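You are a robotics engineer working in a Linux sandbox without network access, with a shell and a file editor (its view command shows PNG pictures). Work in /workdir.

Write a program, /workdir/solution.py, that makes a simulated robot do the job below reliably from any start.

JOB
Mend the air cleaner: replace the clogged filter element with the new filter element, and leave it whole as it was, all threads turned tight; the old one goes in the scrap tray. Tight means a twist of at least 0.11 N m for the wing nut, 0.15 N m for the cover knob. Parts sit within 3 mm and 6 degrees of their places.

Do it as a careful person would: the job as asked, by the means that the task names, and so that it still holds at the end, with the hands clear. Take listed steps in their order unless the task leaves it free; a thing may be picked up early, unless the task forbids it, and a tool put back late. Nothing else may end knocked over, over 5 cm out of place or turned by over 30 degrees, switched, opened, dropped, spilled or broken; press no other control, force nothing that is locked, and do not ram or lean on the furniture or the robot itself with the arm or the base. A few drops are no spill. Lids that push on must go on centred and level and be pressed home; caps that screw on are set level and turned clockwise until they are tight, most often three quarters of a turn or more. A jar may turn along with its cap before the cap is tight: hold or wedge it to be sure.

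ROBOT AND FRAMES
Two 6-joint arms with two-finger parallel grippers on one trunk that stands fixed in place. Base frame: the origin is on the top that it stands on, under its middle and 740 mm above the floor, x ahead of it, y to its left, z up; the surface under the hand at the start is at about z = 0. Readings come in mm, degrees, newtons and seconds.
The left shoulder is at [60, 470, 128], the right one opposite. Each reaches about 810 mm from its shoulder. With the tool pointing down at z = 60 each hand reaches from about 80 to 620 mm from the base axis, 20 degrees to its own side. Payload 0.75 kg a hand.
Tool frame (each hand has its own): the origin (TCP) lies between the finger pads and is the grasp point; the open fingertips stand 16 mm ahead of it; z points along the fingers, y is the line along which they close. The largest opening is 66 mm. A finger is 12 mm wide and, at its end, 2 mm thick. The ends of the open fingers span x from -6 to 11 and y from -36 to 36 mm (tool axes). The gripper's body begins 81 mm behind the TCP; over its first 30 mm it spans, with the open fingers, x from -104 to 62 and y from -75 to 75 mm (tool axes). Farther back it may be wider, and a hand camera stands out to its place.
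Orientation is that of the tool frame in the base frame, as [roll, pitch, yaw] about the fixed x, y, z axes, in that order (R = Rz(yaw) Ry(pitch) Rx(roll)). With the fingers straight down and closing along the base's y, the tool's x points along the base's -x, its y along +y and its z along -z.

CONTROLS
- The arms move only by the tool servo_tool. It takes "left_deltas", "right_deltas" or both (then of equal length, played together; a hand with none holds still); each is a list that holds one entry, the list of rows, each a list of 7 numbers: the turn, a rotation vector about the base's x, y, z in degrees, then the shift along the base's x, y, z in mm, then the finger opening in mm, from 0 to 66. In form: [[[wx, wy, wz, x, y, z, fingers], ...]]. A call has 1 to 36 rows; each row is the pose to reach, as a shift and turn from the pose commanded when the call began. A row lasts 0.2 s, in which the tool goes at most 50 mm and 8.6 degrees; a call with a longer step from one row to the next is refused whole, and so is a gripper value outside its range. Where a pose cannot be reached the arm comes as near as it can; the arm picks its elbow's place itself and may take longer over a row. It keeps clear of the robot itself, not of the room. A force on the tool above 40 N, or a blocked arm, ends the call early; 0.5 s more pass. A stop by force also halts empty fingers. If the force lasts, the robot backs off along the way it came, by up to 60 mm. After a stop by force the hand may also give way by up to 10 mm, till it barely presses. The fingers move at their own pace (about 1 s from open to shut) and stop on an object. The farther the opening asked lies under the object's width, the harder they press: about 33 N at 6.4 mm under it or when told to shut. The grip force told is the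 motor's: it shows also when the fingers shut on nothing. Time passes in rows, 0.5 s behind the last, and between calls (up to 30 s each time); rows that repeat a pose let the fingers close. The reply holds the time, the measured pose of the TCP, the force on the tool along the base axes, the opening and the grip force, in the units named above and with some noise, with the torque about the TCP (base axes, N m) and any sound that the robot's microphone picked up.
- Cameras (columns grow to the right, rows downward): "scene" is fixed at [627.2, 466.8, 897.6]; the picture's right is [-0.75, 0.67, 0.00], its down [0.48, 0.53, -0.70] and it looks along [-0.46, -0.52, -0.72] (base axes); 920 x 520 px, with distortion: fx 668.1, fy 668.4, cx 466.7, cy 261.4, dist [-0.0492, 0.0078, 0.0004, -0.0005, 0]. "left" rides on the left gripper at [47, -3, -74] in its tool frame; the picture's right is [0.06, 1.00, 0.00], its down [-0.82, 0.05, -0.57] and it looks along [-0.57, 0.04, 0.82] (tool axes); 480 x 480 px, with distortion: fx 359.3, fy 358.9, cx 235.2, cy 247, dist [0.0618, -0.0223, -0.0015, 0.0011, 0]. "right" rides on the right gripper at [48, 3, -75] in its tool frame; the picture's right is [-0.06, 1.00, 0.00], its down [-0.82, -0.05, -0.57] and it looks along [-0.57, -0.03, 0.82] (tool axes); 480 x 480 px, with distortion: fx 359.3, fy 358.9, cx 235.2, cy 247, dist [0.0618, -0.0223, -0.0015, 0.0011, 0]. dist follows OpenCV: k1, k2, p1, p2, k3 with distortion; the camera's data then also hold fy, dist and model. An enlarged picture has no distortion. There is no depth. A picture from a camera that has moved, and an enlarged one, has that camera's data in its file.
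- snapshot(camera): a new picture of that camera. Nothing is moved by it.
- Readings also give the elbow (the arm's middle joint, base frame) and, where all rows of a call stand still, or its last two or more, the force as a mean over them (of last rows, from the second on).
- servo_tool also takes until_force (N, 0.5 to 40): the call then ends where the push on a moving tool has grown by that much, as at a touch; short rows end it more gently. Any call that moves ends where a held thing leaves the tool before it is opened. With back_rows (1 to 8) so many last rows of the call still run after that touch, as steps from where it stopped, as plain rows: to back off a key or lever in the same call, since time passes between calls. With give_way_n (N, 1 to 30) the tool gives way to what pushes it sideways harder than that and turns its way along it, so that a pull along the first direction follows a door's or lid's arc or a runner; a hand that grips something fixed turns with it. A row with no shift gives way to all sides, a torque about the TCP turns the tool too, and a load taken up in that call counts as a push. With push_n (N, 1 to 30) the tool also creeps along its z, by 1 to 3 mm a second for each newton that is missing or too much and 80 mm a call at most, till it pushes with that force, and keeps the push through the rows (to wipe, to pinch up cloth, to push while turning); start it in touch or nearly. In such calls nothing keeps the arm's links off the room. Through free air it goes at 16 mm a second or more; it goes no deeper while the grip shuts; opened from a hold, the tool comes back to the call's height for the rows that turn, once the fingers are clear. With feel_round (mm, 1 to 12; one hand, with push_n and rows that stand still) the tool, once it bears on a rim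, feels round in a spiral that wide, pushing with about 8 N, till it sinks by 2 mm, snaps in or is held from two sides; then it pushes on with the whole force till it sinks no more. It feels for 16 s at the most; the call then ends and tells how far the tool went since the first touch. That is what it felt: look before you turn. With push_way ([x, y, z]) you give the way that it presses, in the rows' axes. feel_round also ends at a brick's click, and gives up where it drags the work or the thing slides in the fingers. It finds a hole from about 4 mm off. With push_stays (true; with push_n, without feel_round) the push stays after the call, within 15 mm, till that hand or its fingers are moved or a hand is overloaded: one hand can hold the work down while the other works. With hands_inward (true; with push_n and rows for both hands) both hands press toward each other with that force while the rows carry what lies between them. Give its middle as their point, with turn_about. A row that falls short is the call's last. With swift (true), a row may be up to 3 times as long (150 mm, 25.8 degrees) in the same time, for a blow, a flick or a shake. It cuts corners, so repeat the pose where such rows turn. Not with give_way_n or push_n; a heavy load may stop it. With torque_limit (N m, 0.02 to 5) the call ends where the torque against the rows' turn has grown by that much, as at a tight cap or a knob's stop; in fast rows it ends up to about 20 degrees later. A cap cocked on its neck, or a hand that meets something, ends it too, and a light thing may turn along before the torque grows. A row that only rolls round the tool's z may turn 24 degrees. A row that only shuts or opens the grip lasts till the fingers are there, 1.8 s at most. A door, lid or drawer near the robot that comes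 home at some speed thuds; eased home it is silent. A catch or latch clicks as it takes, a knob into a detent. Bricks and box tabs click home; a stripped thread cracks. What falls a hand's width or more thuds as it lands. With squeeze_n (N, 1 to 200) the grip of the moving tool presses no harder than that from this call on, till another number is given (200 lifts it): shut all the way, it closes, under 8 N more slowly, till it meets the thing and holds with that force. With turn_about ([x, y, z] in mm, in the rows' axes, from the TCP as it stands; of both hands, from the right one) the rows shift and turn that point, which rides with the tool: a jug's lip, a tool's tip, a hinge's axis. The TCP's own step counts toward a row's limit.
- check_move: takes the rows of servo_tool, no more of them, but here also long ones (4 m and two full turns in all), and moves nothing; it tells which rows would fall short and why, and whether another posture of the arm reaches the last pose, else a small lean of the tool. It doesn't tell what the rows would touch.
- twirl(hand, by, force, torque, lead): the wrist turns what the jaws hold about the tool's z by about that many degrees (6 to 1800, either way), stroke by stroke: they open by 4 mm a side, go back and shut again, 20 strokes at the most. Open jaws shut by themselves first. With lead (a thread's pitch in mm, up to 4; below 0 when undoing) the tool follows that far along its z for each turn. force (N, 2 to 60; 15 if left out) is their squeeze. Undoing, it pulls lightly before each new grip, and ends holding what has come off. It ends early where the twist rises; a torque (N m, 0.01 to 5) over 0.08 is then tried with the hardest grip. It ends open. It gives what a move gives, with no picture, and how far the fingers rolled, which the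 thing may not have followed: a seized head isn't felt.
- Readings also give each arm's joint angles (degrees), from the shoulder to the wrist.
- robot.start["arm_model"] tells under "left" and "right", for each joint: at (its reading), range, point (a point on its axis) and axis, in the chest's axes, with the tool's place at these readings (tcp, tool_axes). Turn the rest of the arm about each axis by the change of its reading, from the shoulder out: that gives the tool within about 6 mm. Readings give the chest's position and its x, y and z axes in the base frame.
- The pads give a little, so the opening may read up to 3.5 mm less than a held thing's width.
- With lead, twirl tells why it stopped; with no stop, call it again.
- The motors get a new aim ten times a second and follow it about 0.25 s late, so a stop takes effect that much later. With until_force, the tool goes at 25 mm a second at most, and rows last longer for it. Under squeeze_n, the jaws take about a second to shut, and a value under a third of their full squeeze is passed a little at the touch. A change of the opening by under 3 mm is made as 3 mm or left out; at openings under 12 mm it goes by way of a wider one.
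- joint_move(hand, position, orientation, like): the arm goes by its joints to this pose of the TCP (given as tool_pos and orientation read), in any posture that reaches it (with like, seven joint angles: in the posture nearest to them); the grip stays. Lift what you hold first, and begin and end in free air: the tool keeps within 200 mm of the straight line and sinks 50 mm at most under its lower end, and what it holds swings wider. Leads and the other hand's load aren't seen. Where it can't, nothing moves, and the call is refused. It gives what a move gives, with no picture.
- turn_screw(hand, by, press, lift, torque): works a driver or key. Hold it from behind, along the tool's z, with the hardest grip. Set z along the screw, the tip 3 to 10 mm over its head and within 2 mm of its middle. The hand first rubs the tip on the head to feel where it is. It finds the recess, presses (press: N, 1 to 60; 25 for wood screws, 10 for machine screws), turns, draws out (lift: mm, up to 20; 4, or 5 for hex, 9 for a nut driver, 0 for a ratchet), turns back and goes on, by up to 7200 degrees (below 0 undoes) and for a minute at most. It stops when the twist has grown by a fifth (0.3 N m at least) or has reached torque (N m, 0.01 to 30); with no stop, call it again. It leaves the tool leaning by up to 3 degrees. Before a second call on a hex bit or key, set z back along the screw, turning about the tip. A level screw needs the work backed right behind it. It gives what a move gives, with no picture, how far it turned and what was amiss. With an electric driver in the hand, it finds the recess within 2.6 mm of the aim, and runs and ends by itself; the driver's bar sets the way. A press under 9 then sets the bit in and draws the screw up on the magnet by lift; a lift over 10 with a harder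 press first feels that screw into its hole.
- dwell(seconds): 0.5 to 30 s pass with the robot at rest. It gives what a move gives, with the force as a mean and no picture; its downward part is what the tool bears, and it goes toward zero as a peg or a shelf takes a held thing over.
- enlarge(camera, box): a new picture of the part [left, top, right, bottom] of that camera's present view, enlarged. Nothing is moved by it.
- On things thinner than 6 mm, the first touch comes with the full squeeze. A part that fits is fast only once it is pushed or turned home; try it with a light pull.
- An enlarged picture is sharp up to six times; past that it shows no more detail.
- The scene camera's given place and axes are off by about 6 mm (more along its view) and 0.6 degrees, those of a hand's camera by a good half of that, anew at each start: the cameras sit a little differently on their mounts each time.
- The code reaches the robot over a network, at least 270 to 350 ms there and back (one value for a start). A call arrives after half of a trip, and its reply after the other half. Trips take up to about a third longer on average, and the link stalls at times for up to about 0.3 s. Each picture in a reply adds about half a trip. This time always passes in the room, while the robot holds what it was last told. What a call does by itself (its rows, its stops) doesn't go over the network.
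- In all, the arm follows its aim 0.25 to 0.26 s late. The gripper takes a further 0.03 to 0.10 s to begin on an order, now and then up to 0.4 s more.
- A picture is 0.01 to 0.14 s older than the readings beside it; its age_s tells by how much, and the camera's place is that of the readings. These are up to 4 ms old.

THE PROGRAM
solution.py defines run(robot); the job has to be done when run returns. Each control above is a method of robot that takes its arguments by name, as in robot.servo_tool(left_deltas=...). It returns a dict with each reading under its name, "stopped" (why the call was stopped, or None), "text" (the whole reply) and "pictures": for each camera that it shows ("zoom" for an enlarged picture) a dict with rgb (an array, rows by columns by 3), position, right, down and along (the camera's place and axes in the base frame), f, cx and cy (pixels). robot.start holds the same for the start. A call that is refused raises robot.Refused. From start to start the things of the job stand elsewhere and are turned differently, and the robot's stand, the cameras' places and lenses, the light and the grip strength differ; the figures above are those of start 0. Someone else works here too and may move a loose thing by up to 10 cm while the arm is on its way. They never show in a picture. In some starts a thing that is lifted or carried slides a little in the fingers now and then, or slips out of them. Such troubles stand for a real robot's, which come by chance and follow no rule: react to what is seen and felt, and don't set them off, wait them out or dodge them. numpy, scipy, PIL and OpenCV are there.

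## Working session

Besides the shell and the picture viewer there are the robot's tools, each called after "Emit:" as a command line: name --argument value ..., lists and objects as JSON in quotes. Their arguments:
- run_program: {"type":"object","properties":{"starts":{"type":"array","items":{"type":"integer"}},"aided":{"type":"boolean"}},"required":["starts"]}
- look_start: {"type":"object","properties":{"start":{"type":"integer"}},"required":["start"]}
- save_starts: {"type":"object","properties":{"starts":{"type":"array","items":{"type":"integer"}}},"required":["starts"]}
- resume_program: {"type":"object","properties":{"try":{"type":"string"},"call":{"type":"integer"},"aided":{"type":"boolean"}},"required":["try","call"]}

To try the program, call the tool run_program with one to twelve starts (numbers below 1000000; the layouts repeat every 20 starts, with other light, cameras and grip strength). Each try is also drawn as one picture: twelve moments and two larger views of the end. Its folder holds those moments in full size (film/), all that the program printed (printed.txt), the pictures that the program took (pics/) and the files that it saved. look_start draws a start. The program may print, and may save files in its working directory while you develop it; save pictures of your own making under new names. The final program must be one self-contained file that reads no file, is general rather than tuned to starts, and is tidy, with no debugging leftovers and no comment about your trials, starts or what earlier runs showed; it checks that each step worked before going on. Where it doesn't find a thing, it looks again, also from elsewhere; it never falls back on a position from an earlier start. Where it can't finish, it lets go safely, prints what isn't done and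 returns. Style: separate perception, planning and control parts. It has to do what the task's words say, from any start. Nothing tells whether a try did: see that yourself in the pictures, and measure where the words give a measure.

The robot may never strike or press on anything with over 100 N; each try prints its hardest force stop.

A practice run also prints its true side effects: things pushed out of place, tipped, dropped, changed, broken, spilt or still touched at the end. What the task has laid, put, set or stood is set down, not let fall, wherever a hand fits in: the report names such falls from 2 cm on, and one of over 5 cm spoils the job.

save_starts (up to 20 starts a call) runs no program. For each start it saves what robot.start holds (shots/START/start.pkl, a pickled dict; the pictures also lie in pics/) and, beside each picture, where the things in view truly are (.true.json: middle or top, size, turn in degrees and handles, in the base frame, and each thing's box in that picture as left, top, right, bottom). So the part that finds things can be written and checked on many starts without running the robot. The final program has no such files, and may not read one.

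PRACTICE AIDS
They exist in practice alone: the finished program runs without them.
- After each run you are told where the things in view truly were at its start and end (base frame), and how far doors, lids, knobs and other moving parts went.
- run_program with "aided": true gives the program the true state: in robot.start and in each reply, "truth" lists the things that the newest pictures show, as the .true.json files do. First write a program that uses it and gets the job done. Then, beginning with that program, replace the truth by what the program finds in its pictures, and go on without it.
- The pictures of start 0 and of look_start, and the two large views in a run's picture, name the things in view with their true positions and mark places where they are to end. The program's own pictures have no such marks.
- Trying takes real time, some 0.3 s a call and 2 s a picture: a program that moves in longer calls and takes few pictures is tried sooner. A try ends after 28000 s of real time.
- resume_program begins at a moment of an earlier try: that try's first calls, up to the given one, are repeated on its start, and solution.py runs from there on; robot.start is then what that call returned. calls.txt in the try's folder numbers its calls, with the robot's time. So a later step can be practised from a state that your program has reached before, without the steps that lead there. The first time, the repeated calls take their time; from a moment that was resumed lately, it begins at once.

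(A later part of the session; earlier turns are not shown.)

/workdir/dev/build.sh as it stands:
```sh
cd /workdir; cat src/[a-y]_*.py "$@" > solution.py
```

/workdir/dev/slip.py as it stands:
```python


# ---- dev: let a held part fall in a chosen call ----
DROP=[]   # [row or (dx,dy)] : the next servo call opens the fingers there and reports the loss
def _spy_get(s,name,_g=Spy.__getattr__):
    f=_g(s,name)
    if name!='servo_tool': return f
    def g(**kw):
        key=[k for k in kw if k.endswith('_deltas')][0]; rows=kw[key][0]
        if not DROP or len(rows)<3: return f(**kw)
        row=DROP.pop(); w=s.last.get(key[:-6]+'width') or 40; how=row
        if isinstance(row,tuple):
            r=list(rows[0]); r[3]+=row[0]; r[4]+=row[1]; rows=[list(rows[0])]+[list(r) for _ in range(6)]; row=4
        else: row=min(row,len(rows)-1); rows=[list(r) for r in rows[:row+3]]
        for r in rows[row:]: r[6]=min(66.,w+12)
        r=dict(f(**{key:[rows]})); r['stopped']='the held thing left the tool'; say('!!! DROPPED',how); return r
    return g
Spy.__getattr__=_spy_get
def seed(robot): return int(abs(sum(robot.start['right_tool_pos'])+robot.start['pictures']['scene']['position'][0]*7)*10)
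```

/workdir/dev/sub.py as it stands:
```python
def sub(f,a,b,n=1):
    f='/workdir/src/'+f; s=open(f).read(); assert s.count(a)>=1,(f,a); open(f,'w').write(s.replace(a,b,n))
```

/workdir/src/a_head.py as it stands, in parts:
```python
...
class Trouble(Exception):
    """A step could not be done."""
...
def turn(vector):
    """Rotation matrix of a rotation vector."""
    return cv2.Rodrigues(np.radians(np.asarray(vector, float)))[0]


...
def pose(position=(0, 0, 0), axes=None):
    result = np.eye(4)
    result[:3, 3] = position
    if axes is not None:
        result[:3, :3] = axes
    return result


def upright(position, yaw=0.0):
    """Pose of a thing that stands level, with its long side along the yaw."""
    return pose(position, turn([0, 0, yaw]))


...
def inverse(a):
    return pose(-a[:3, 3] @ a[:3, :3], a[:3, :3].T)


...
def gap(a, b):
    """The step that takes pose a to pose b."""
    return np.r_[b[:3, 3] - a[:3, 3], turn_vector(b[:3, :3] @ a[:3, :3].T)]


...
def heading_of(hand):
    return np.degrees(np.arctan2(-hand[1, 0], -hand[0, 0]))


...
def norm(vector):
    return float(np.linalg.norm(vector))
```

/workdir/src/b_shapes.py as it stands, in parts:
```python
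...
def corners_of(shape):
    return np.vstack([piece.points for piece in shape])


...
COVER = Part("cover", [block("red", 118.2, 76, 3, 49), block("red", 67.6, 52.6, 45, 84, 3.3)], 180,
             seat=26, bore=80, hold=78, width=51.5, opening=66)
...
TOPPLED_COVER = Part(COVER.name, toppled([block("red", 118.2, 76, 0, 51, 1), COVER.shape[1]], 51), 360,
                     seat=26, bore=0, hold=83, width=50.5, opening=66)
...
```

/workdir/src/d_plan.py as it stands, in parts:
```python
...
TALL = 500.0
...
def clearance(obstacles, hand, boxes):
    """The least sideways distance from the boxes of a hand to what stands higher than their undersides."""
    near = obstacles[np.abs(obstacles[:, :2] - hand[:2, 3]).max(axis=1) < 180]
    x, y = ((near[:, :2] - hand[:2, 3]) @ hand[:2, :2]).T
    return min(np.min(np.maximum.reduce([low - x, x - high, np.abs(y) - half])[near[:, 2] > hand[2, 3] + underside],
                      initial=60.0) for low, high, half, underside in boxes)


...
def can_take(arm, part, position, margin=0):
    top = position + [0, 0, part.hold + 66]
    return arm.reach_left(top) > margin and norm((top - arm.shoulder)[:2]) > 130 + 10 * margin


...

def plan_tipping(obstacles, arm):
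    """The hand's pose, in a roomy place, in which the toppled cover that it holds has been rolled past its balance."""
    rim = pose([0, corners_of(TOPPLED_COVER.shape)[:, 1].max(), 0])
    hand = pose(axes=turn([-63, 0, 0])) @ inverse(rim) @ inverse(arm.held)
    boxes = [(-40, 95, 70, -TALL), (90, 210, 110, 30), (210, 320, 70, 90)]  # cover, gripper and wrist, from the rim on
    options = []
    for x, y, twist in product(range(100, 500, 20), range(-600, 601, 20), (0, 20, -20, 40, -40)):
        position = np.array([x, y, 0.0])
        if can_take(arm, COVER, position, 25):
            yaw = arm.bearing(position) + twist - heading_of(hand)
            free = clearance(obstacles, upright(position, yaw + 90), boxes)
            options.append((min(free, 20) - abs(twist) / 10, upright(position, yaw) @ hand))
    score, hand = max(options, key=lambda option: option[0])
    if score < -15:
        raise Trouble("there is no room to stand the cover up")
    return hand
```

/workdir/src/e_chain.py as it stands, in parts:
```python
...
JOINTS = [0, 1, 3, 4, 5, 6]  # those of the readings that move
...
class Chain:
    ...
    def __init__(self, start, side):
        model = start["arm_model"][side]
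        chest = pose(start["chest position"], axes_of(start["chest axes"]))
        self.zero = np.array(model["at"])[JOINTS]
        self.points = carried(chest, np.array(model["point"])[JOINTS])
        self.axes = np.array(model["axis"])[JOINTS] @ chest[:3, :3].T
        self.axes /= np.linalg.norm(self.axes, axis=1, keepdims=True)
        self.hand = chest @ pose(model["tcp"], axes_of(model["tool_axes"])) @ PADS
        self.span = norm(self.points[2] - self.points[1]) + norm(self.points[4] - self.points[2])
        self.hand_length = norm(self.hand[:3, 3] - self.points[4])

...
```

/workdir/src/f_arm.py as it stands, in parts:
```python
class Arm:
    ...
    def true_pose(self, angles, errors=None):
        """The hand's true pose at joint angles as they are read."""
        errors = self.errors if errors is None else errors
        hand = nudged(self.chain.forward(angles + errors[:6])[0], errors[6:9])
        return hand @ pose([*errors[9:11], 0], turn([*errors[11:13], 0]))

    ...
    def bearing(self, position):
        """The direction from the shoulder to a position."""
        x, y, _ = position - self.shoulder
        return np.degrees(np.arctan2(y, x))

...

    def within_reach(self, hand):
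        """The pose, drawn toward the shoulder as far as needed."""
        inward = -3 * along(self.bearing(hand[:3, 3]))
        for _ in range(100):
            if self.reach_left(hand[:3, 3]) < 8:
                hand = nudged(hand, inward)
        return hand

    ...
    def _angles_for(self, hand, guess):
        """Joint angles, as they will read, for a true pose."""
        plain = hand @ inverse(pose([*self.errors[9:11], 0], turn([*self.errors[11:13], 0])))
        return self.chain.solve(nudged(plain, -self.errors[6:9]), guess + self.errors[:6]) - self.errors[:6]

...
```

```bash
cd /workdir && cat src/c_vision.py
```

```text
# ======================================================================
# Perception: pictures, colours and outline fits
# ======================================================================

WOOD = np.array([200.0, 170.0, 122.0])


def ramp(value, zero, one):
    return np.clip((value - zero) / (one - zero), 0, 1)


def likeness(rgb, colour):
    """How much white-balanced pixels look like one of the named colours, from 0 to 1."""
    if colour.startswith("not "):
        return 1 - likeness(rgb, colour[4:])
    red, green, blue = np.moveaxis(np.maximum(rgb, 0) + 4.0, -1, 0)
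    warm, cool = np.log(red / green), np.log(blue / green)
    if colour == "wood":
        return ramp(warm, 0.0, 0.06) * ramp(warm, 0.45, 0.35) * ramp(cool, -0.14, -0.22) * ramp(green, 40, 60)
    if colour == "pale":
        return ramp(blue, 60, 130) * ramp(cool, -0.24, -0.12)
    if colour == "green":
        return ramp(warm, 0.0, -0.14) * ramp(cool, 0.15, 0.0)
    if colour == "red":
        return ramp(warm, 0.42, 0.62) * ramp(cool + 0.1 * warm, -0.34, -0.2)
    if colour == "orange":
        return ramp(warm, 0.38, 0.55) * ramp(cool, -0.12, -0.26) * ramp(red, 70, 110)
    if colour == "brown":
        return ramp(np.abs(warm - 0.31), 0.25, 0.19) * ramp(cool + 0.3 * warm, -0.21, -0.14) * ramp(red, 210, 180)
    if colour == "yellow":
        return ramp(cool + 1.3 * np.maximum(warm, 0), -0.22, -0.32) * ramp(np.abs(warm - 0.2), 0.32, 0.25)
    if colour == "blue":
        return ramp(cool, 0.2, 0.4)
    if colour == "grey":
        return ramp(cool, -0.24, -0.12) * ramp(cool, 0.35, 0.25) * ramp(np.abs(warm), 0.2, 0.1)
    if colour == "dark grey":
        dark = np.maximum(ramp(red, 90, 70), ramp(red, 160, 120) * ramp(cool, -0.26, -0.14))
        return dark * ramp(warm, 0.55, 0.35) * ramp(warm, -0.25, -0.12)
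    if colour == "sooty":
        return np.maximum(likeness(rgb, "brown"), ramp(red, 90, 60))
    if colour == "black":
        return ramp(red, 125, 85) * ramp(warm, 0.6, 0.4) * ramp(warm, -0.25, -0.12)
    raise ValueError(colour)


class View:
    """A picture without lens distortion, balanced on the colour of the bench.

    camera is the pose that it was taken from and hidden marks the pixels that show nothing of use.
    """

    def __init__(self, picture, gains=None):
        self.focal = np.array([picture["f"], picture.get("fy", picture["f"])], float)
        self.centre = np.array([picture["cx"], picture["cy"]], float)
        self.camera = pose(picture["position"], axes_of([picture["right"], picture["down"], picture["along"]]))
        rgb = np.asarray(picture["rgb"], np.float32)
        self.size = np.array(rgb.shape[1::-1])
        self.hidden = np.zeros(rgb.shape[:2], bool)
        if np.any(picture.get("dist", 0)):
            lens = np.array([[self.focal[0], 0, self.centre[0]], [0, self.focal[1], self.centre[1]], [0, 0, 1]])
            x, y = cv2.initUndistortRectifyMap(lens, np.array(picture["dist"], float), None, lens,
                                               tuple(self.size), cv2.CV_32FC1)
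            rgb = cv2.remap(rgb, x, y, cv2.INTER_CUBIC, borderMode=cv2.BORDER_REPLICATE)
            self.hidden = (x < 0) | (y < 0) | (x > self.size[0] - 1) | (y > self.size[1] - 1)
        self.gains = self._balance(rgb, gains)
        self.rgb = rgb * self.gains.astype(np.float32)
        self._likeness = {}

    @staticmethod
    def _balance(rgb, earlier):
        pixels = np.maximum(rgb[::3, ::3].reshape(-1, 3), 1)
        warm, cool = np.log(pixels[:, 0] / pixels[:, 1]), np.log(pixels[:, 2] / pixels[:, 1])
        wood = (warm > 0.03) & (warm < 0.32) & (cool < -0.17) & (cool > -0.55) & (pixels[:, 1] > 80)
        if wood.mean() < 0.08:
            return np.ones(3) if earlier is None else earlier
        return WOOD / np.median(pixels[wood], axis=0)

    def likeness(self, colour):
        if colour not in self._likeness:
            self._likeness[colour] = likeness(self.rgb, colour).astype(np.float32) * ~self.hidden
        return self._likeness[colour]

    def pixels(self, points):
        """Where points show."""
        points = (np.atleast_2d(points) - self.camera[:3, 3]) @ self.camera[:3, :3]
        return np.clip(points[:, :2] / np.maximum(points[:, 2:], 1.0) * self.focal + self.centre, -2000, 2000)

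    def on_level(self, pixels, z):
        """The points at height z that the pixels show."""
        pixels = np.atleast_2d(pixels)
        rays = np.c_[(pixels - self.centre) / self.focal, np.ones(len(pixels))] @ self.camera[:3, :3].T
        return self.camera[:3, 3] + rays * ((z - self.camera[2, 3]) / np.minimum(rays[:, 2], -1e-3))[:, None]

    def scale(self, point):
        """Pixels for one mm at a point."""
        return self.focal[0] / max(1.0, (point - self.camera[:3, 3]) @ self.camera[:3, 2])

    def paint(self, pieces, margin=0, box=None):
        """Picture of the number of the piece that each pixel shows, with -1 for none."""
        low, high = (np.zeros(2, int), self.size) if box is None else box
        canvas = np.full((high - low)[::-1], -1, np.int16)
        for number, piece in enumerate(pieces):
            hull = cv2.convexHull(np.round((self.pixels(piece.points) - low) * 8).astype(np.int32))
            cv2.fillConvexPoly(canvas, hull, number, shift=3)
            if margin:
                cv2.polylines(canvas, [hull], True, number, 2 * margin, shift=3)
        return canvas

    def share(self, pieces):
        """How much of the outline around the coloured pieces is in view."""
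        hull = cv2.convexHull(self.pixels(corners_of([p for p in pieces if p.colour])).astype(np.float32))[:, 0]
        hull = np.vstack([hull, hull[:1]])
        marks = np.r_[0, np.cumsum(np.linalg.norm(np.diff(hull, axis=0), axis=1))]
        outline = np.array([np.interp(np.linspace(0, marks[-1], 100), marks, column) for column in hull.T]).T
        x, y = np.clip(np.round(outline).astype(int) + 1, 0, self.size + 1).T
        return float(np.mean(~np.pad(self.hidden, 1, constant_values=True)[y, x]))

    def hide(self, pieces, margin=3):
        self.hidden = self.hidden | (self.paint(pieces, margin) >= 0)
        self._likeness = {}


Edges = namedtuple("Edges", "piece start end share normal pixel")


def visible_edges(view, pieces):
    """Points along the outlines of the coloured pieces where two colours should meet."""
    canvas = view.paint(pieces)
    canvas[view.hidden] = len(pieces)
    canvas = np.pad(canvas, 1, constant_values=len(pieces))
    colours = np.array([piece.colour or "" for piece in pieces] + ["hidden", "bench"])
    found = []
    for number in np.flatnonzero(colours[:-2] != ""):
        corners = view.pixels(pieces[number].points)
        start = cv2.convexHull(corners.astype(np.float32), returnPoints=False)[:, 0]
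        end = np.roll(start, -1)
        sides = corners[end] - corners[start]
        lengths = np.maximum(np.linalg.norm(sides, axis=1), 1e-6)
        marks = np.r_[0, np.cumsum(lengths)]
        spots = np.arange(0, marks[-1] - 0.01, np.clip(marks[-1] / 120, 2, 6))
        side = np.searchsorted(marks, spots, side="right") - 1
        share = (spots - marks[side]) / lengths[side]
        normal = sides[side][:, ::-1] * [1, -1] / lengths[side][:, None]
        pixel = corners[start[side]] + sides[side] * share[:, None]
        keep = np.ones(len(spots), bool)
        for offset in (-3, -1.5, 1.5, 3.5):
            x, y = np.clip(np.round(pixel + normal * offset).astype(int) + 1, 0, view.size + 1).T
            shown = canvas[y, x]
            same = colours[shown] == pieces[number].colour
            keep &= same if offset < 0 else ~same & (shown < number)
        found.append([column[keep] for column in
                      (np.full(len(spots), number), start[side], end[side], share, normal, pixel)])
    return Edges(*(np.concatenate(column) for column in zip(*found)))


def edge_offsets(view, pieces, edges, reach):
    """How far along its normal each edge point truly lies; NaN where no such edge shows."""
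    steps = np.arange(-reach - 4, reach + 4.01, 0.5)
    lines = edges.pixel[:, None] + edges.normal[:, None] * steps[:, None]
    sideways = (edges.normal[:, ::-1] * [1, -1])[:, None]
    profile = np.mean([cv2.remap(view.rgb, (lines + k * sideways).astype(np.float32), None, cv2.INTER_LINEAR,
                                 borderMode=cv2.BORDER_REPLICATE) for k in (-1, 0, 1)], axis=0)
    inside = np.zeros(profile.shape[:2])
    for number in np.unique(edges.piece):
        rows = edges.piece == number
        inside[rows] = likeness(profile[rows], pieces[number].colour)
    total = np.cumsum(inside, axis=1)
    middle = np.arange(8, len(steps) - 8)
    contrast = (total[:, middle - 1] - total[:, middle - 7] - total[:, middle + 6] + total[:, middle]) / 6
    best = np.argmax(contrast - 0.25 * (steps[middle] / reach) ** 2, axis=1)
    rows = np.arange(len(best))
    window = profile[rows[:, None], middle[best][:, None] + np.arange(-5, 6)]
    change = window[:, 0] - window[:, -1]
    share = np.einsum("nkc,nc->nk", window - window[:, -1:], change) / (np.sum(change ** 2, axis=1)[:, None] + 1)
    offset = steps[middle[best]] + (np.clip(share, 0, 1).sum(axis=1) - 5.5) / 2
    return np.where(contrast[rows, best] > 0.4, offset, np.nan)


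def outline_offsets(view, scene, values, reach):
    """How far off the outline of scene(values) is at points along it, and how each value moves it there."""
    pieces = scene(values)
    edges = visible_edges(view, pieces)
    if len(edges.piece) < 12:
        return np.zeros(0), np.zeros((0, len(values)))
    first = np.cumsum([0] + [len(piece.points) for piece in pieces])[edges.piece]

    def outward(trial):
        corners = view.pixels(corners_of(scene(trial)))
        share = edges.share[:, None]
        pixel = corners[first + edges.start] * (1 - share) + corners[first + edges.end] * share
        return np.sum((pixel - edges.pixel) * edges.normal, axis=1)

    slopes = np.array([outward(values + 0.05 * step) / 0.05 for step in np.eye(len(values))]).T
    return edge_offsets(view, pieces, edges, reach), slopes


def fit_outlines(views, scene, spread, reaches):
    """The values for which the pieces scene(values) match the pictures, and the share of the outline that agrees.

    spread is the expected size of each value and reaches are the search widths of the rounds in pixels.
    """
    spread, values, support = np.asarray(spread, float), np.zeros(len(spread)), 0.0
    for reach in reaches:
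        offsets, slopes = map(np.concatenate, zip(*(outline_offsets(view, scene, values, reach) for view in views)))
        seen = np.isfinite(offsets)
        if seen.sum() < 10:
            return values, 0.0
        offsets, slopes = offsets[seen], slopes[seen]
        step, misses = np.zeros(len(values)), offsets
        for scale in np.geomspace(reach, 0.25 + reach / 8, 6):
            weights = 1 / (1 + (misses / scale) ** 2) ** 2
            normal = slopes.T * weights @ slopes + np.diag(spread ** -2)
            step = np.linalg.solve(normal, slopes.T * weights @ offsets - values / spread ** 2)
            misses = offsets - slopes @ step
        values, support = values + step, float(np.sum(np.abs(misses) < 1.5) / len(seen))
    return values, support


def fit_pose(views, shape, guess, spread, widest):
    """The pose near a guess at which a shape's outline fits the views, and the share of it that agrees.

    spread is the doubt in the guess, along and about its own axes.
    """
    middle = pose(middle_of(shape))

    def moved(step):
        return guess @ middle @ pose(step[:3], turn(step[3:])) @ inverse(middle)

    step, support = fit_outlines(views, lambda step: placed(shape, moved(step)), spread, np.geomspace(widest, 2, 5))
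    return moved(step), support


def window(image, low, high):
    """A part of an image, black beyond its borders."""
    shift = np.array([[1.0, 0, -low[0]], [0, 1, -low[1]]])
    return cv2.warpAffine(image, shift, tuple(int(size) for size in high - low), flags=cv2.INTER_NEAREST)


Match = namedtuple("Match", "merit contrast shift")


def best_match(view, pieces, reach):
    """The pixel shift at which the pieces' colours stand out best from their surroundings.

    The contrast is 1 at best. For the merit, what is hidden counts neither for nor against.
    """
    corners = view.pixels(corners_of(pieces))
    band = int(np.clip(np.ptp(corners, axis=0).min() / 12, 3, 14))
    low = np.maximum(corners.min(axis=0).astype(int) - band - 1, -reach - band)
    high = np.minimum(corners.max(axis=0).astype(int) + band + 2, view.size + reach + band)
    if np.any(high - low < 3):
        return Match(0.0, 0.0, np.zeros(2))
    colours = np.array([piece.colour or "" for piece in pieces] + ["bench"])
    canvas = view.paint(pieces, box=(low, high))
    seen = window((~view.hidden).astype(np.float32), low - reach, high + reach)

    def total(image, mask):
        return cv2.matchTemplate(image, mask.astype(np.float32), cv2.TM_CCORR)

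    gain, shown, area = np.zeros((2 * reach + 1,) * 2), np.zeros((2 * reach + 1,) * 2), 1
    for colour in sorted({name for name in colours[:-1] if name and not name.startswith("not ")}):
        inside = (colours == colour)[canvas]
        around = (cv2.dilate(inside.astype(np.uint8), np.ones((2 * band + 1,) * 2)) > 0) & ~inside
        around &= (colours != "")[canvas]
        like = window(view.likeness(colour), low - reach, high + reach)
        visible = total(seen, inside)
        gain += total(like, inside) - visible * total(like, around) / (total(seen, around) + 5)
        shown += visible
        area += inside.sum()
    merit = (gain - 0.4 * shown) / area
    best = np.unravel_index(np.argmax(merit), merit.shape)
    return Match(merit[best], float(gain[best] / max(shown[best], 0.3 * area)), np.array(best[::-1], float) - reach)


Sighting = namedtuple("Sighting", "pose contrast support share")
RESTING = (5, 5, 1, 0.3, 0.3, 6)
LOOSELY = (10, 10, 10, 3, 3, 6)


def locate(view, shape, guess, radius, period=0, spread=RESTING):
    """Sighting of a shape within radius of the guess, and at any turn within the period.

    It is first shifted on its level till the colours agree. Then its outline is fitted.
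    """
    step = min(period / 6, 4 if shape is NUT.shape else 12)  # the nut's wings are thin
    where, middle = guess, middle_of(shape)
    coarse = np.arange(-period / 2, period / 2, step) if period else [0]
    for yaws, within in ((coarse, radius), (step * np.array([-0.6, -0.3, 0, 0.3, 0.6]) if period else [0], radius / 4)):
        centre = carried(where, middle)
        reach = int(min(within * view.scale(centre), 150)) + 2
        trials = [where @ upright([0, 0, 0], yaw) for yaw in yaws]
        match, where = max(((best_match(view, placed(shape, trial), reach), trial) for trial in trials),
                           key=lambda pair: pair[0].merit)
        if match.contrast < 0.3:
            return Sighting(guess, match.contrast, 0.0, 0.0)
        where = nudged(where, view.on_level(view.pixels(centre) + match.shift, centre[2])[0] - centre)
    widest = np.clip(np.ptp(view.pixels(corners_of(placed(shape, where))), axis=0).max() / 16, 3, 20)
    where, support = fit_pose([view], shape, where, spread, widest)
    pieces = placed(shape, where)
    return Sighting(where, best_match(view, pieces, 1).contrast, support, view.share(pieces))


def patches(view, thing, level):
    """Places on a level where a patch of a thing's colour and of about its size shows."""
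    coloured = [piece for piece in thing.shape if piece.colour == thing.colour]
    middle = middle_of(coloured)
    mask = cv2.morphologyEx((view.likeness(thing.colour) > 0.5).astype(np.uint8), cv2.MORPH_CLOSE, np.ones((3, 3)))
    _, _, boxes, centres = cv2.connectedComponentsWithStats(mask)
    found = []
    for area, centre in zip(boxes[1:, cv2.CC_STAT_AREA], centres[1:]):
        place = view.on_level(centre, level + middle[2])[0] - middle
        if area >= 20 and norm(place) < 650:
            if 0.25 < area / max(1, np.sum(view.paint(placed(coloured, pose(place))) >= 0)) < 2.5:
                found.append(place)
    return found


def sightings(view, thing, near, spread, level=0):
    """Sightings of whatever might be a thing on a level, anywhere in the view; the nearest first."""
    places = patches(view, thing, level)
    if near is not None:
        places.sort(key=lambda place: norm(place - near[:3, 3]))
    radius = np.ptp(corners_of(thing.shape)[:, 1]) / 2
    for place in places[:8]:
        yield locate(view, thing.shape, upright(place, 0 if near is None else yaw_of(near)), radius, thing.period, spread)


def find(view, thing, near=None, spread=RESTING):
    """The pose of a thing that stands on the bench anywhere in the view, or None."""
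    for sighting in sightings(view, thing, near, spread):
        if sighting.contrast > 0.65 and sighting.support > 0.7 and sighting.share > (0.6 if thing is TRAY else 0.75):
            return sighting.pose
    return None


def find_fallen(views, part, near):
    """The pose of a part that may lean or lie on top of something, if two or more of the views agree on it."""
    best, most = None, 0.5
    for view, level in product(views, range(0, 120, 18)):
        for where, contrast, support, _ in sightings(view, part, near, LOOSELY, level):
            if contrast > 0.55:
                for widest in (20, 20, 8):
                    where, support = fit_pose(views, part.shape, where, (10,) * 6, widest)
                if support > most and sum(each.share(placed(part.shape, where)) > 0.5 for each in views) > 1:
                    best, most = where, support
    return best


def lies_flat(where):
    return where[2, 3] < 8 and tilt_of(where) < 4


def convincing(sighting):
    return sighting.support > (0.55 if sighting.contrast > 0.5 else 0.75)


def fit_mount(view, told, opening):
    """The camera's true pose on the hand, from where the fingers show."""
    step, _ = fit_outlines([view], lambda step: placed(fingers(opening), view.camera @ inverse(nudged(told, step))),
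                           [3, 3, 3, 0.3, 0.3, 0.3], (25, 25, 12, 6, 3, 2))
    return nudged(told, step)
```

```bash
cd /workdir && cat dev/t_tip.py; cat dev/hook.py; cat dev/m_job.py; cat dev/fl.sh dev/tr.sh dev/lg.sh
```

```text
from dv import *
import time
class R: pass
for d in sorted(glob.glob('/workdir/runs/03[89]_start*'))[:24]:
    rec=pickle.load(open(d+'/replies.pkl','rb')); B=pickle.load(open(d+'/bench.pkl','rb')); r=R(); r.start=rec[0]
    k=int(yaw_of(B['cleaner'])*0+(1 if np.sign(next(t for t in rec[0]['truth'] if 'cover' in t['name'])['yaw'])>0 else 0))
    arm=Arm(r,('left','right')[k]); arm.errors=B['errors'][k]; b=Bench(); b.bare=B['bare'].copy()
    b.put(CLEANER,B['cleaner']); b.places[POST]=pose(arm.errors[6:9]); L=pickle.load(open(d+'/log.pkl','rb')); F=L[-1]['frame']
    e=next(t for t in rec[0]['truth'] if 'new' in t['name']); b.put(NEW_ELEMENT,F@upright([*e['centre'][:2],0],e['yaw']))
    t=[t for x in L[:100] for t in x['truth'] or [] if 'knob' in t['name'] and t['centre'][2]<15]; t and b.put(KNOB,F@upright([*t[0]['centre'][:2],0]))
    b.put(TRAY,F@upright([*next(t for x in L for t in x['truth'] or [] if t['name']=='scrap tray')['centre'][:2],0],90))
    out=[]
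    for yaw in (0,180):
        arm.held=pose([0,0,83],np.diag([-1.,1,-1])@turn([0,0,yaw])); t0=time.time()
        try:
            h=plan_tipping(b.obstacles(),arm); q=arm.angles
            for s in np.linspace(0,1,12): q=arm.chain.solve(pose(h[:3,3]+[0,0,150*(1-s)],turn(gap(downward(h[:3,3],heading_of(h)),h)[3:]*s)@downward(h[:3,3],heading_of(h))[:3,:3]),q)
            out.append('%s h%.0f tl%.0f q%s'%(np.round(h[:3,3]),heading_of(h),tilt_of(h),np.round(q)))
        except Trouble: out.append('NO ROOM')
    print(d[-3:],*out,'%.1fs'%(time.time()-t0))


# ---- dev hook ----
import pickle as _pk, sys as _sys
np.set_printoptions(precision=2, suppress=True, linewidth=200)
LOG=[]; _F=open('dev.txt','w'); RESUME=None; CUTAT=-1
def say(*a):
    print(' '.join(' '.join(str(x).split()) for x in a),file=_F,flush=True)
class Spy:
    def __init__(s,robot):
        s.r=robot; s.start=robot.start; s.Refused=robot.Refused; s.n=0; s.t=0; s.old=[]
        if RESUME:
            import glob
            rec=_pk.load(open(glob.glob('/workdir/runs/%s*/replies.pkl'%RESUME[0])[0],'rb')); [p.update(rgb=cv2.imdecode(np.frombuffer(p['rgb'],np.uint8),1)) for r in rec for p in (r.get('pictures') or {}).values() if isinstance(p['rgb'],bytes)]; s.start=rec[0]; s.old=rec[1:RESUME[1]+1]
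        s.rec=[s.start]; s.truth=s.start.get('truth',[]); s.known={t['name']:t for t in s.truth}; SPY[:]=[s]
    def __getattr__(s,name):
        def f(**kw):
            if s.n==CUTAT and not CUT: CUT.append(1); say('===== cut'); raise Cut()
            r=s.old[s.n] if s.n<len(s.old) else getattr(s.r,name)(**kw)
            s.n+=1; s.rec.append(r)
            if 'truth' in r and r.get('pictures'): s.truth=r['truth']; s.known.update({t['name']:t for t in s.truth})
            s.t=r.get('time',s.t); s.last=r
            return r
        return f
SPY=[]; CUT=[]
class Cut(BaseException): pass
def truth(robot,name):
    for t in robot.known.values():
        if name in t['name']: return t
def tr(robot,*names):
    for t in robot.truth:
        if any(n in t['name'] for n in names): say('   TRUE',t['name'],t.get('centre'),'yaw',t['yaw'],'tilt',t.get('tilt'),t.get('foot_top_z'))
_play=Arm.play
def play(s,rows,**o):
    ok=_play(s,rows,**o); T=s.hand; f=_sys._getframe(1); st=[]
    while f and len(st)<4 and f.f_code.co_name not in('run','<module>'):
        if f.f_code.co_name not in('_step','_follow'): st.append(f.f_code.co_name)
        f=f.f_back
    snd=[l for l in s.robot.last['text'].split('\n') if l and not l.startswith(('left_','right_','chest','time','stops so','stopped')) and 'joints allow' not in l]
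    say(s.robot.n,'t%.0f'%s.robot.t,s.side[0],'<'.join(st[:3]),np.round(T[:3,3],1),'h%.0f'%heading_of(T),'tl%.1f'%tilt_of(T),'lag',np.round(s._lag()[[1,2,4]],1),'F',np.round(s.force).astype(int),'Tz',s.torque[2],'w',s.width,(s.stopped or '')[:110],snd or '')
    return ok
Arm.play=play
_look=Arm.look
_anchor=Arm.anchor
def anchor(s):
    a=s.adrift; b=s.hand; _anchor(s)
    if a: say(s.robot.n,'t%.0f'%s.robot.t,s.side[0],'ANCHOR moved',np.round(gap(b,s.hand),1),'adrift',s.adrift,'lag',s._lag())
Arm.anchor=anchor
def callers(k=3,skip=('_step','_follow','<genexpr>','<listcomp>')):
    f=_sys._getframe(2); st=[]
    while f and len(st)<k and f.f_code.co_name not in('run','<module>'):
        if f.f_code.co_name not in skip: st.append(f.f_code.co_name)
        f=f.f_back
    return '<'.join(st)
def look(s):
    v=_look(s); v.n=s.robot.n
    LOG.append(dict(n=s.robot.n,side=s.side,truth=s.robot.last.get('truth'),camera=v.camera,mount=s.mount,hand=s.hand,read=s.read,width=s.width,by=callers(),tag=s.part.name if s.part else '',gains=v.gains,frame=frame(),seen=[]))
    return v
JOB=[]
def frame():
    """true frame -> the program's frame"""
    if not JOB or JOB[0].cleaner is None: return np.eye(4)
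    if len(JOB)<2:
        t=truth(SPY[0],'cleaner cover')
        if not t: return np.eye(4)
        y=yaw_of(JOB[0].cleaner); JOB.append(JOB[0].cleaner@inverse(upright([*t['centre'][:2],0],y+wrapped(t['yaw']-y,180)))); say('frame',gap(np.eye(4),JOB[1]))
    return JOB[1]
THINGS=(*PARTS,SLEEVE,TRAY)
_locate=locate
def locate(view,shape,guess,*a,**k):
    r=_locate(view,shape,guess,*a,**k); p=next((p for p in THINGS if p.shape is shape),None)
    name=p.name if p else 'stack'; t=truth(SPY[0],'cleaner cover' if name=='cover' else name) if SPY else None; d=''
    if t and t in SPY[0].truth and r.support:
        h=(p.height if p else 30)/2; c=carried(inverse(frame()),carried(r.pose,[0,0,h])); per=p.period if p else 180
        d='ERR %s yaw %.1f tilt %.1f/%s'%(np.round(c-t['centre'],1),wrapped(yaw_of(inverse(frame())@r.pose)-t['yaw'],per) if per else 0,tilt_of(r.pose),t.get('tilt'))
    if r.support and min(r[1:3])>.6 or 'sightings' not in callers(1): say('   SEE',name,callers(2),'c%.2f s%.2f v%.2f'%r[1:4],np.round(r.pose[:3,3],1),'moved',np.round(gap(guess,r.pose),1),d)
    if LOG and getattr(view,'n',0)==LOG[-1]['n']: LOG[-1]['seen'].append((name,guess,r.pose,r[1:3],a,k))
    return r
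_ji=Job.__init__
def _j(s,robot): JOB[:]=[s]; _ji(s,robot)
Job.__init__=_j
_ti=Trouble.__init__
def _t(s,*a): say('!!! TROUBLE',callers(4),*a); Exception.__init__(s,*a)
Trouble.__init__=_t
TAG=['']
Arm.look=look
def save(): _pk.dump(LOG,open('log.pkl','wb')); JOB and _pk.dump(dict(bare=JOB[0].bench.bare,things={k.name:[tuple(p) for p in placed(k.shape,v)] for k,v in JOB[0].bench.places.items()},errors=[a.errors for a in JOB[0].arms],cleaner=JOB[0].cleaner),open('bench.pkl','wb')); _pk.dump(squeeze(SPY[0].rec),open("replies.pkl","wb"))
_sur=Bench.surprises
def sur(s,view,p):
    r=_sur(s,view,p)
    if r.any(): say('!!! SURPRISE',callers(4),'view',view.n,'cells',r.sum(),'at',s.cells[r].mean(0),'near',p)
    return r
Bench.surprises=sur
_att=Job.do_next_step
def att(s):
    _,step,part=s.to_do[0]; say('=== STEP',step.__name__,part.name,'call',s.robot.n,'t',s.robot.t); r=_att(s)
    if step.__name__=='install':
        for t in s.robot.truth:
            if any(k in t['name'] for k in ('element','sleeve','washer','nut','cover')) and norm(carried(frame(),t['centre'])[:2]-s.axis[:2])<20:
                say('   END',t['name'],np.round(carried(frame(),t['centre'])-s.axis,1),'yaw',t['yaw'],'tilt',t.get('tilt'))
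    return r
Job.do_next_step=att
def squeeze(rec):
    for r in rec:
        for p in (r.get('pictures') or {}).values():
            if isinstance(p.get('rgb'),np.ndarray): p['rgb']=cv2.imencode('.png',np.ascontiguousarray(p['rgb']))[1].tobytes()
    return rec
def run(robot):
    robot=Spy(robot)
    try:
        j=Job(robot)
        try: j.mend(); say('DONE',robot.t)
        except (Trouble,robot.Refused) as t: say('FAILED',t)
        j.leave()
    finally: save()
# fl.sh RUN : drops and recoveries
for d in /workdir/runs/$1_start*; do echo "== $(basename $d)"; awk '/^[0-9]+ t/{n=$1} /^!!! [TDFR]|^DONE|^FAILED|40 N|force/{print n, $0}' $d/dev.txt | grep -v "left the fingers" | sed -E 's/<(do_next_step|att|mend|rec)\b//g; s/!!! (TROUBLE )?//' | cut -c1-${2:-130} | head -n 30; done
# tr.sh RUN : troubles per start
for d in /workdir/runs/$1_start*; do echo "== $(basename $d)"; awk '/^[0-9]+ t/{n=$1} /^!!! TR|^DONE|^FAILED|40 N|force/{print n, $0}' $d/dev.txt | sed -E 's/<(attempt|att|mend)//g; s/!!! TROUBLE //' | cut -c1-${2:-150} | head -n 14; done
# lg.sh RUN_START FROM TO : compact log
awk -v a=$2 -v b=$3 '/^[0-9]+ t/{n=$1} n>=a && n<=b' /workdir/runs/$1/dev.txt | sed -E 's/ t[0-9]+ [lr] / /; s/<(attempt|att)//g; s/lag \[[^]]*\] //; s/Tz [-0-9.]+ //; s/\[ /[/g; s/stopped in row [0-9]+ \([a-z ]+\): //' | cut -c1-${4:-150}
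```

```bash
cd /workdir/dev && cat > /tmp/e1.py <<'EOF'
from sub import sub
sub('e_chain.py','''        self.zero = np.array(model["at"])[JOINTS]
''','''        self.zero = np.array(model["at"])[JOINTS]
        self.low, self.high = np.array(model["range"])[JOINTS].T
''')
sub('f_arm.py','''    def within_reach(self, hand):''','''    def at_ease(self, hand):
        """Tells whether the arm reaches a pose with all its joints well off their stops."""
        angles = self._angles_for(hand, self.angles)
        slack = np.minimum(angles - self.chain.low, self.chain.high - angles)
        return slack.min() > 10 and norm(gap(self.true_pose(angles), hand)) < 1

    def within_reach(self, hand):''')
s=open('/workdir/src/d_plan.py').read()
i=s.index('def plan_tipping')
s=s[:i]+'''def plan_tipping(obstacles, arm):
    """The hand's pose, in a roomy place, in which the toppled cover that it holds has been rolled past its balance."""
    rim = pose([0, corners_of(TOPPLED_COVER.shape)[:, 1].max(), 0])
    hand = pose(axes=turn([-63, 0, 0])) @ inverse(rim) @ inverse(arm.held)
    boxes = [(-170, -35, 70, -TALL), (-40, 80, 110, 30), (80, 180, 70, 90)]  # the cover, the gripper and the wrist
    options = []
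    for x, y, twist in product(range(60, 500, 20), range(-600, 601, 20), range(-40, 41, 20)):
        position = np.array([x, y, 0.0])
        if can_take(arm, COVER, position, 15):
            place = upright(position, arm.bearing(position) + twist - heading_of(hand))
            options.append((min(20, clearance(obstacles, place @ upright([0, 130, 0], 90), boxes)), place @ hand))
    for free, hand in sorted(options, key=lambda option: norm((option[1] - arm.hand)[:2, 3]) / 50 - option[0]):
        if free > -10 and arm.at_ease(hand):
            return hand
    raise Trouble("there is no room to stand the cover up")
'''
open('/workdir/src/d_plan.py','w').write(s)
EOF
PYTHONPATH=. python /tmp/e1.py; cat dv.py | head -20; python t_tip.py
```

```text
"""dev helpers on top of src"""
import sys,glob,json,pickle,os
sys.path.insert(0,'/workdir/dev')
for f in sorted(glob.glob('/workdir/src/[a-y]_*.py')): exec(compile(open(f).read(),f,'exec'),globals())
np.set_printoptions(precision=2, suppress=True, linewidth=200)
from mont import mont
def pic(f):
    d=json.load(open(f[:-4]+'.json')); d['rgb']=cv2.imread(f)[:,:,::-1].copy(); return d
def overlay(view,pieces,S=2,reach=3,box=None):
    im=cv2.resize(np.clip(view.rgb,0,255).astype(np.uint8)[:,:,::-1].copy(),None,fx=S,fy=S,interpolation=cv2.INTER_CUBIC)
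    e=visible_edges(view,pieces)
    if len(e.piece):
        o=edge_offsets(view,pieces,e,reach)
        for p,n,d in zip(e.pixel,e.normal,o):
            q=lambda x: tuple(np.round(((x+.5)*S-.5)*8).astype(int))
            if np.isfinite(d): cv2.line(im,q(p),q(p+n*d*4),(0,255,255),1,cv2.LINE_AA,3)
            cv2.circle(im,q(p),8,(255,0,255) if np.isfinite(d) else (255,255,0),-1,cv2.LINE_AA,3)
    if box is not None: im=im[box[1]*S:box[3]*S,box[0]*S:box[2]*S]
    return im
def crop(view,pieces,size=300,pad=12):
102 [ 303. -238.   60.] h-3 tl63 q[ 58.  39.  85. -28. 113.  65.] [ 299. -199.   60.] h18 tl63 q[ 19.  17. 128.  74.  68. -52.] 4.6s
104 [372. 161.  60.] h-12 tl63 q[ 21.  24. 114.  78.  64. -44.] [360. 204.  60.] h-75 tl63 q[ 68.  20. 123. -78.  65.  48.] 4.4s
105 [ 238. -233.   60.] h83 tl63 q[ 90.  11. 140. -71.  70.  58.] [ 119. -181.   60.] h70 tl63 q[ 46.  18. 126.  55.  81. -58.] 4.6s
107 [108. 220.  60.] h-50 tl63 q[ 37.   7. 146.  66.  72. -62.] [284. 332.  60.] h-63 tl63 q[ 73.   7. 146. -68.  71.  62.] 4.4s
108 [108. 200.  60.] h-50 tl63 q[ 40.   9. 143.  68.  71. -61.] NO ROOM 4.7s
109 [357. 100.  60.] h-16 tl63 q[ 30.  28. 108.  79.  62. -40.] [359. 166.  60.] h-77 tl63 q[ 70.  23. 116. -77.  65.  45.] 4.6s
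111 [ 319. -246.   60.] h77 tl63 q[ 72.  13. 136. -79.  65.  55.] [ 409. -182.   60.] h9 tl63 q[ 17.  27. 109.  76.  66. -41.] 4.4s
113 [333. 213.  60.] h-32 tl63 q[ 16.  26. 112.  60.  80. -49.] [198. 149.  60.] h-98 tl63 q[ 97.  15. 132. -75.  67.  53.] 4.2s
114 [ 370. -358.   60.] h9 tl63 q[ 45.  28. 107. -46.  93.  55.] [ 369. -222.   60.] h8 tl63 q[ 12.  20. 122.  76.  67. -48.] 4.2s
115 [108. 220.  60.] h-50 tl63 q[ 36.   7. 146.  66.  72. -62.] [261. 299.  60.] h-70 tl63 q[ 82.   8. 145. -67.  71.  62.] 4.7s
116 [ 241. -301.   60.] h72 tl63 q[ 87.   6. 147. -65.  72.  63.] [ 407. -182.   60.] h6 tl63 q[ 17.  26. 112.  78.  63. -42.] 4.6s
117 NO ROOM [178. 259.  60.] h-89 tl63 q[106.   6. 147. -63.  73.  63.] 4.9s
114 [ 380. -298.   60.] h-0 tl63 q[ 47.  38.  87. -39. 106.  55.] [ 374. -161.   60.] h13 tl63 q[ 21.  25. 113.  76.  65. -43.] 5.0s
116 [ 241. -301.   60.] h72 tl63 q[ 87.   6. 147. -65.  72.  63.] [ 407. -182.   60.] h6 tl63 q[ 17.  26. 112.  78.  63. -42.] 4.6s
200 [ 382. -320.   60.] h17 tl63 q[ 50.  30. 103. -48.  92.  52.] [ 355. -181.   60.] h14 tl63 q[ 19.  22. 118.  76.  66. -46.] 4.6s
201 [ 384. -298.   60.] h-3 tl63 q[ 46.  40.  84. -37. 108.  56.] [ 388. -162.   60.] h8 tl63 q[ 20.  25. 113.  80.  62. -43.] 4.7s
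203 NO ROOM [365. 308.  60.] h-34 tl63 q[ 56.  24. 115. -56.  83.  52.] 4.7s
206 [108. 220.  60.] h-50 tl63 q[ 37.   7. 146.  66.  72. -62.] [262. 316.  60.] h-68 tl63 q[ 80.   7. 147. -67.  71.  63.] 4.3s
210 [443. 345.  60.] h-44 tl63 q[ -0.  44.  77.  42. 107. -50.] [438. 394.  60.] h-42 tl63 q[ 39.  19. 124. -75.  67.  49.] 4.4s
211 [ 300. -242.   60.] h73 tl63 q[ 76.  14. 134. -73.  69.  55.] [ 387. -182.   60.] h6 tl63 q[ 18.  23. 117.  80.  63. -45.] 4.5s
212 NO ROOM [425. 251.  60.] h-62 tl63 q[ 56.  23. 116. -76.  65.  45.] 4.5s
216 [ 241. -299.   60.] h70 tl63 q[ 86.   7. 146. -63.  73.  63.] [ 405. -182.   60.] h5 tl63 q[ 17.  25. 113.  79.  63. -43.] 4.4s
218 [182. -34.  60.] h-85 tl63 q[ 59.  59.  47.  56. 105. -27.] [307. 347.  60.] h-59 tl63 q[ 66.   8. 145. -70.  70.  61.] 3.9s
219 [107. 241.  60.] h-49 tl63 q[ 32.   5. 150.  63.  73. -64.] [264. 333.  60.] h-64 tl63 q[ 78.   6. 148. -66.  72.  63.] 3.9s
```

```bash
cd /workdir && sh dev/build.sh dev/hook.py dev/slip.py dev/m_slip.py && python -c "import ast;ast.parse(open('solution.py').read())"
```

```text
(no output)
```

Emit:
run_program --starts '[0,6,9,13,15]' --aided true

```text
start 0: the program ran to its end; ended at 1246 s after 850 calls; force stops 0; side effects: none; picture: runs/044_start0/film.png
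truly, at the start (base frame, mm): new filter element middle [122.0, -273.0, 23.0], turned 36.0 degrees; air cleaner cover middle [170.0, -70.0, 68.0], turned 90.0 degrees; cover knob middle [170.0, -70.0, 121.0], turned 90.0 degrees; scrap top [50.0, 200.0, 4.0], turned 90.0 degrees
truly, at the end (base frame, mm): new filter element middle [122.0, -273.0, 23.0], turned 36.0 degrees; foam sleeve middle [168.0, -80.0, 43.0], turned 89.0 degrees; sealing washer middle [318.0, -247.0, 4.0], turned 50.0 degrees; wide washer middle [341.0, -114.0, 2.0], turned 67.0 degrees; air cleaner cover middle [258.0, -285.0, 42.0], turned 89.0 degrees; wing nut middle [49.0, -173.0, 9.0], turned 90.0 degrees; cover knob middle [290.0, -135.0, 11.0], turned -114.0 degrees; clogged filter element middle [49.0, 199.0, 27.0], turned 90.0 degrees; scrap top [50.0, 200.0, 4.0], turned 90.0 degrees; scrap tray middle [50.0, 200.0, 15.0], turned 90.0 degrees

start 6: the program ran to its end; ended at 1236 s after 818 calls; force stops 0; side effects: none; picture: runs/044_start6/film.png
truly, at the start (base frame, mm): new filter element middle [338.0, 220.0, 23.0], turned 36.0 degrees; air cleaner cover middle [230.0, 70.0, 68.0], turned -90.0 degrees; cover knob middle [230.0, 70.0, 121.0], turned -90.0 degrees; scrap top [350.0, -200.0, 4.0], turned -90.0 degrees; scrap tray middle [350.0, -200.0, 15.0], turned -90.0 degrees; leaflet middle [522.0, 189.0, 133.0], turned -90.0 degrees
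truly, at the end (base frame, mm): new filter element middle [338.0, 220.0, 23.0], turned 36.0 degrees; foam sleeve middle [229.0, 72.0, 43.0], turned -90.0 degrees; sealing washer middle [218.0, 315.0, 4.0], turned -48.0 degrees; wide washer middle [187.0, 326.0, 2.0], turned -59.0 degrees; air cleaner cover middle [72.0, 173.0, 42.0], turned -91.0 degrees; wing nut middle [162.0, 271.0, 9.0], turned -89.0 degrees; cover knob middle [231.0, 230.0, 11.0], turned 92.0 degrees; clogged filter element middle [350.0, -197.0, 27.0], turned -90.0 degrees; scrap top [350.0, -200.0, 4.0], turned -90.0 degrees; scrap tray middle [350.0, -200.0, 15.0], turned -90.0 degrees; leaflet middle [522.0, 189.0, 133.0], turned -90.0 degrees

start 9: the program ran to its end; ended at 1188 s after 795 calls; force stops 0; side effects: none; picture: runs/044_start9/film.png
truly, at the start (base frame, mm): new filter element middle [299.0, 342.0, 23.0], turned -97.0 degrees; air cleaner cover middle [180.0, 20.0, 68.0], turned -90.0 degrees; cover knob middle [180.0, 20.0, 121.0], turned -90.0 degrees; scrap top [300.0, -250.0, 4.0], turned -90.0 degrees; scrap tray middle [300.0, -250.0, 15.0], turned -90.0 degrees; leaflet middle [544.0, -98.0, 133.0], turned -81.0 degrees
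truly, at the end (base frame, mm):

start 13: the program ran to its end; ended at 719 s after 430 calls; force stops 4, the hardest at 60 N; side effects: none; picture: runs/044_start13/film.png
truly, at the start (base frame, mm): new filter element middle [251.0, 271.0, 23.0], turned -35.0 degrees; air cleaner cover middle [130.0, -30.0, 68.0], turned -90.0 degrees; cover knob middle [130.0, -30.0, 121.0], turned -90.0 degrees; scrap top [250.0, -300.0, 4.0], turned -90.0 degrees; leaflet middle [461.0, -89.0, 133.0], turned -79.0 degrees; scrap tray middle [250.0, -300.0, 15.0], turned -90.0 degrees
truly, at the end (base frame, mm): new filter element middle [251.0, 271.0, 23.0], turned -35.0 degrees; foam sleeve middle [128.0, -29.0, 43.0], turned -89.0 degrees; wide washer middle [129.0, -30.0, 82.0], turned -90.0 degrees; air cleaner cover middle [174.0, -57.0, 87.0], turned -48.0 degrees; wing nut middle [130.0, -30.0, 93.0], turned -90.0 degrees; cover knob middle [137.0, 131.0, 11.0], turned 112.0 degrees; clogged filter element middle [129.0, -30.0, 49.0], turned -90.0 degrees; scrap top [250.0, -300.0, 4.0], turned -90.0 degrees; scrap tray middle [250.0, -300.0, 15.0], turned -90.0 degrees; leaflet middle [461.0, -89.0, 133.0], turned -79.0 degrees

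start 15: the program ran to its end; ended at 1472 s after 902 calls; force stops 0; side effects: none; picture: runs/044_start15/film.png
truly, at the start (base frame, mm): new filter element middle [326.0, 200.0, 23.0], turned 11.0 degrees; air cleaner cover middle [230.0, 70.0, 68.0], turned -90.0 degrees; cover knob middle [230.0, 70.0, 121.0], turned -90.0 degrees; scrap top [350.0, -200.0, 4.0], turned -90.0 degrees; scrap tray middle [350.0, -200.0, 15.0], turned -90.0 degrees; leaflet middle [552.0, 152.0, 133.0], turned -88.0 degrees
truly, at the end (base frame, mm):
```

```bash
cd /workdir && sh dev/fl.sh 044 170
```

```text
== 044_start0
255 DROPPED (8.0, 16.0)
313 FOUND  [-1. 3. 76.] 14 true [-1. 4. 76.] 12
353 RECOVERED? cover True true [215. 88. 42.] 0
573 DROPPED 2
607 FOUND  [ 42. 172. 2.] 0 true [ 44. 171. 2.] 0
607 RECOVERED? wide washer True true [ 44. 171. 2.] 0
634 DROPPED (12.0, -15.0)
668 FOUND  [176. 148. 4.] 0 true [177. 148. 4.] 0
668 RECOVERED? sealing washer True true [177. 148. 4.] 0
704 DROPPED (-12.0, -13.0)
762 FOUND  [ 4. -1. 82.] 53 true [ 4. -0. 83.] 54
800 RECOVERED? clogged filter element True true [-76. 119. 23.] 0
846 DONE 1241.2
== 044_start13
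232 DROPPED (14.0, 7.0)
290 FOUND  [ 9. 6. 86.] 22 true [ 9. 5. 85.] 21
298 298 t476 l hover<approach<pick [141.8 11.8 106.7] h-101 tl25.5 lag [-0.4 0. -0. ] F [ 5 -20 8] Tz -0.1 w 66.2 stopped in row 2 (left hand): the force on the tool pass
299 299 t477 l hover<approach<pick [141. 9.4 107.5] h-102 tl25.7 lag [-0.4 0. 0. ] F [ 5 -19 8] Tz -0.02 w 66.2 stopped in row 1 (left hand): the force on the tool passed
299 see_on_bench<pick<recover the cover is not where it was
299 RECOVERED? cover True true [17. 6. 88.] 19
359 seek<sf<recover the cover is nowhere to be seen
359 RECOVERED? cover False true [-15. 13. 214.] 8
415 FOUND  [21. 45. 90.] 48 true [22. 47. 87.] 52
424 424 t706 l hover<approach<pick [169.5 216.2 16.9] h142 tl27.2 lag [-0.2 0. -0. ] F [ 5 -5 4] Tz 0.09 w 65.8 stopped in row 3 (left hand): the force on the tool passed
425 425 t707 l hover<approach<pick [170. 203.5 16.2] h143 tl32.2 lag [-0.2 0. -0. ] F [ 3 -6 2] Tz 0.06 w 66.0 stopped in row 3 (left hand): the force on the tool passed 
425 see_on_bench<pick<recover the cover is not where it was
425 RECOVERED? cover True true [27. 44. 87.] 52
425 FAILED the cover is not where it was
== 044_start15
236 DROPPED (-9.0, -3.0)
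294 FOUND  [ 3. 4. 77.] 6 true [ 3. 4. 77.] 4
337 RECOVERED? cover True true [-109. -158. 42.] 0
564 DROPPED (8.0, 19.0)
595 FOUND  [-270. 35. 2.] 0 true [-251. 9. 206.] 0
595 RECOVERED? wide washer True true [-251. 9. 206.] 0
625 DROPPED (-7.0, 11.0)
656 FOUND  [-277. -79. 4.] 0 true [ 0. 0. 76.] 0
656 RECOVERED? sealing washer True true [ 0. 0. 76.] 0
696 DROPPED (10.0, -15.0)
763 seek<sf<recover the clogged filter element is nowhere to be seen
763 RECOVERED? clogged filter element False true [ 3. 2. 88.] 52
828 FOUND  [ 20. -12. 61.] 39 true [ 3. 2. 88.] 52
838 see_on_bench<pick<recover the clogged filter element is not where it was
838 RECOVERED? clogged filter element True true [ 3. 2. 88.] 52
898 seek<sf<recover the clogged filter element is nowhere to be seen
898 RECOVERED? clogged filter element False true [ 3. 2. 88.] 52
898 FAILED the clogged filter element is nowhere to be seen
== 044_start6
241 DROPPED (8.0, -1.0)
296 FOUND  [-6. -3. 76.] 9 true [-6. -2. 76.] 9
340 RECOVERED? cover True true [-103. -158. 42.] 0
558 DROPPED 2
583 FOUND  [-254. -42. 2.] 0 true [-256. -43. 2.] 0
583 RECOVERED? wide washer True true [-256. -43. 2.] 0
608 DROPPED (7.0, -25.0)
633 FOUND  [-244. -12. 4.] 0 true [-245. -12. 4.] 0
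633 RECOVERED? sealing washer True true [-245. -12. 4.] 0
674 DROPPED (8.0, -5.0)
732 FOUND  [ 1. 2. 95.] 24 true [ 1. 2. 96.] 26
770 RECOVERED? clogged filter element True true [ 81. 110. 23.] 0
814 DONE 1231.2
== 044_start9
252 DROPPED (-15.0, -8.0)
310 FOUND  [ 9. -25. 89.] 40 true [ 9. -25. 89.] 39
354 RECOVERED? cover True true [-123. 154. 42.] 0
587 DROPPED (-26.0, 8.0)
618 FOUND  [-209. -154. 2.] 0 true [-211. -154. 2.] 0
618 RECOVERED? wide washer True true [-211. -154. 2.] 0
646 DROPPED (-7.0, -13.0)
662 FOUND  [-237. -53. 4.] 0 true [-237. -53. 4.] 180
662 RECOVERED? sealing washer True true [-237. -53. 4.] 180
698 DROPPED 2
746 FOUND  [ 51. 124. 23.] 0 true [ 53. 120. 23.] 180
746 RECOVERED? clogged filter element True true [ 53. 120. 23.] 180
791 DONE 1184.1
```

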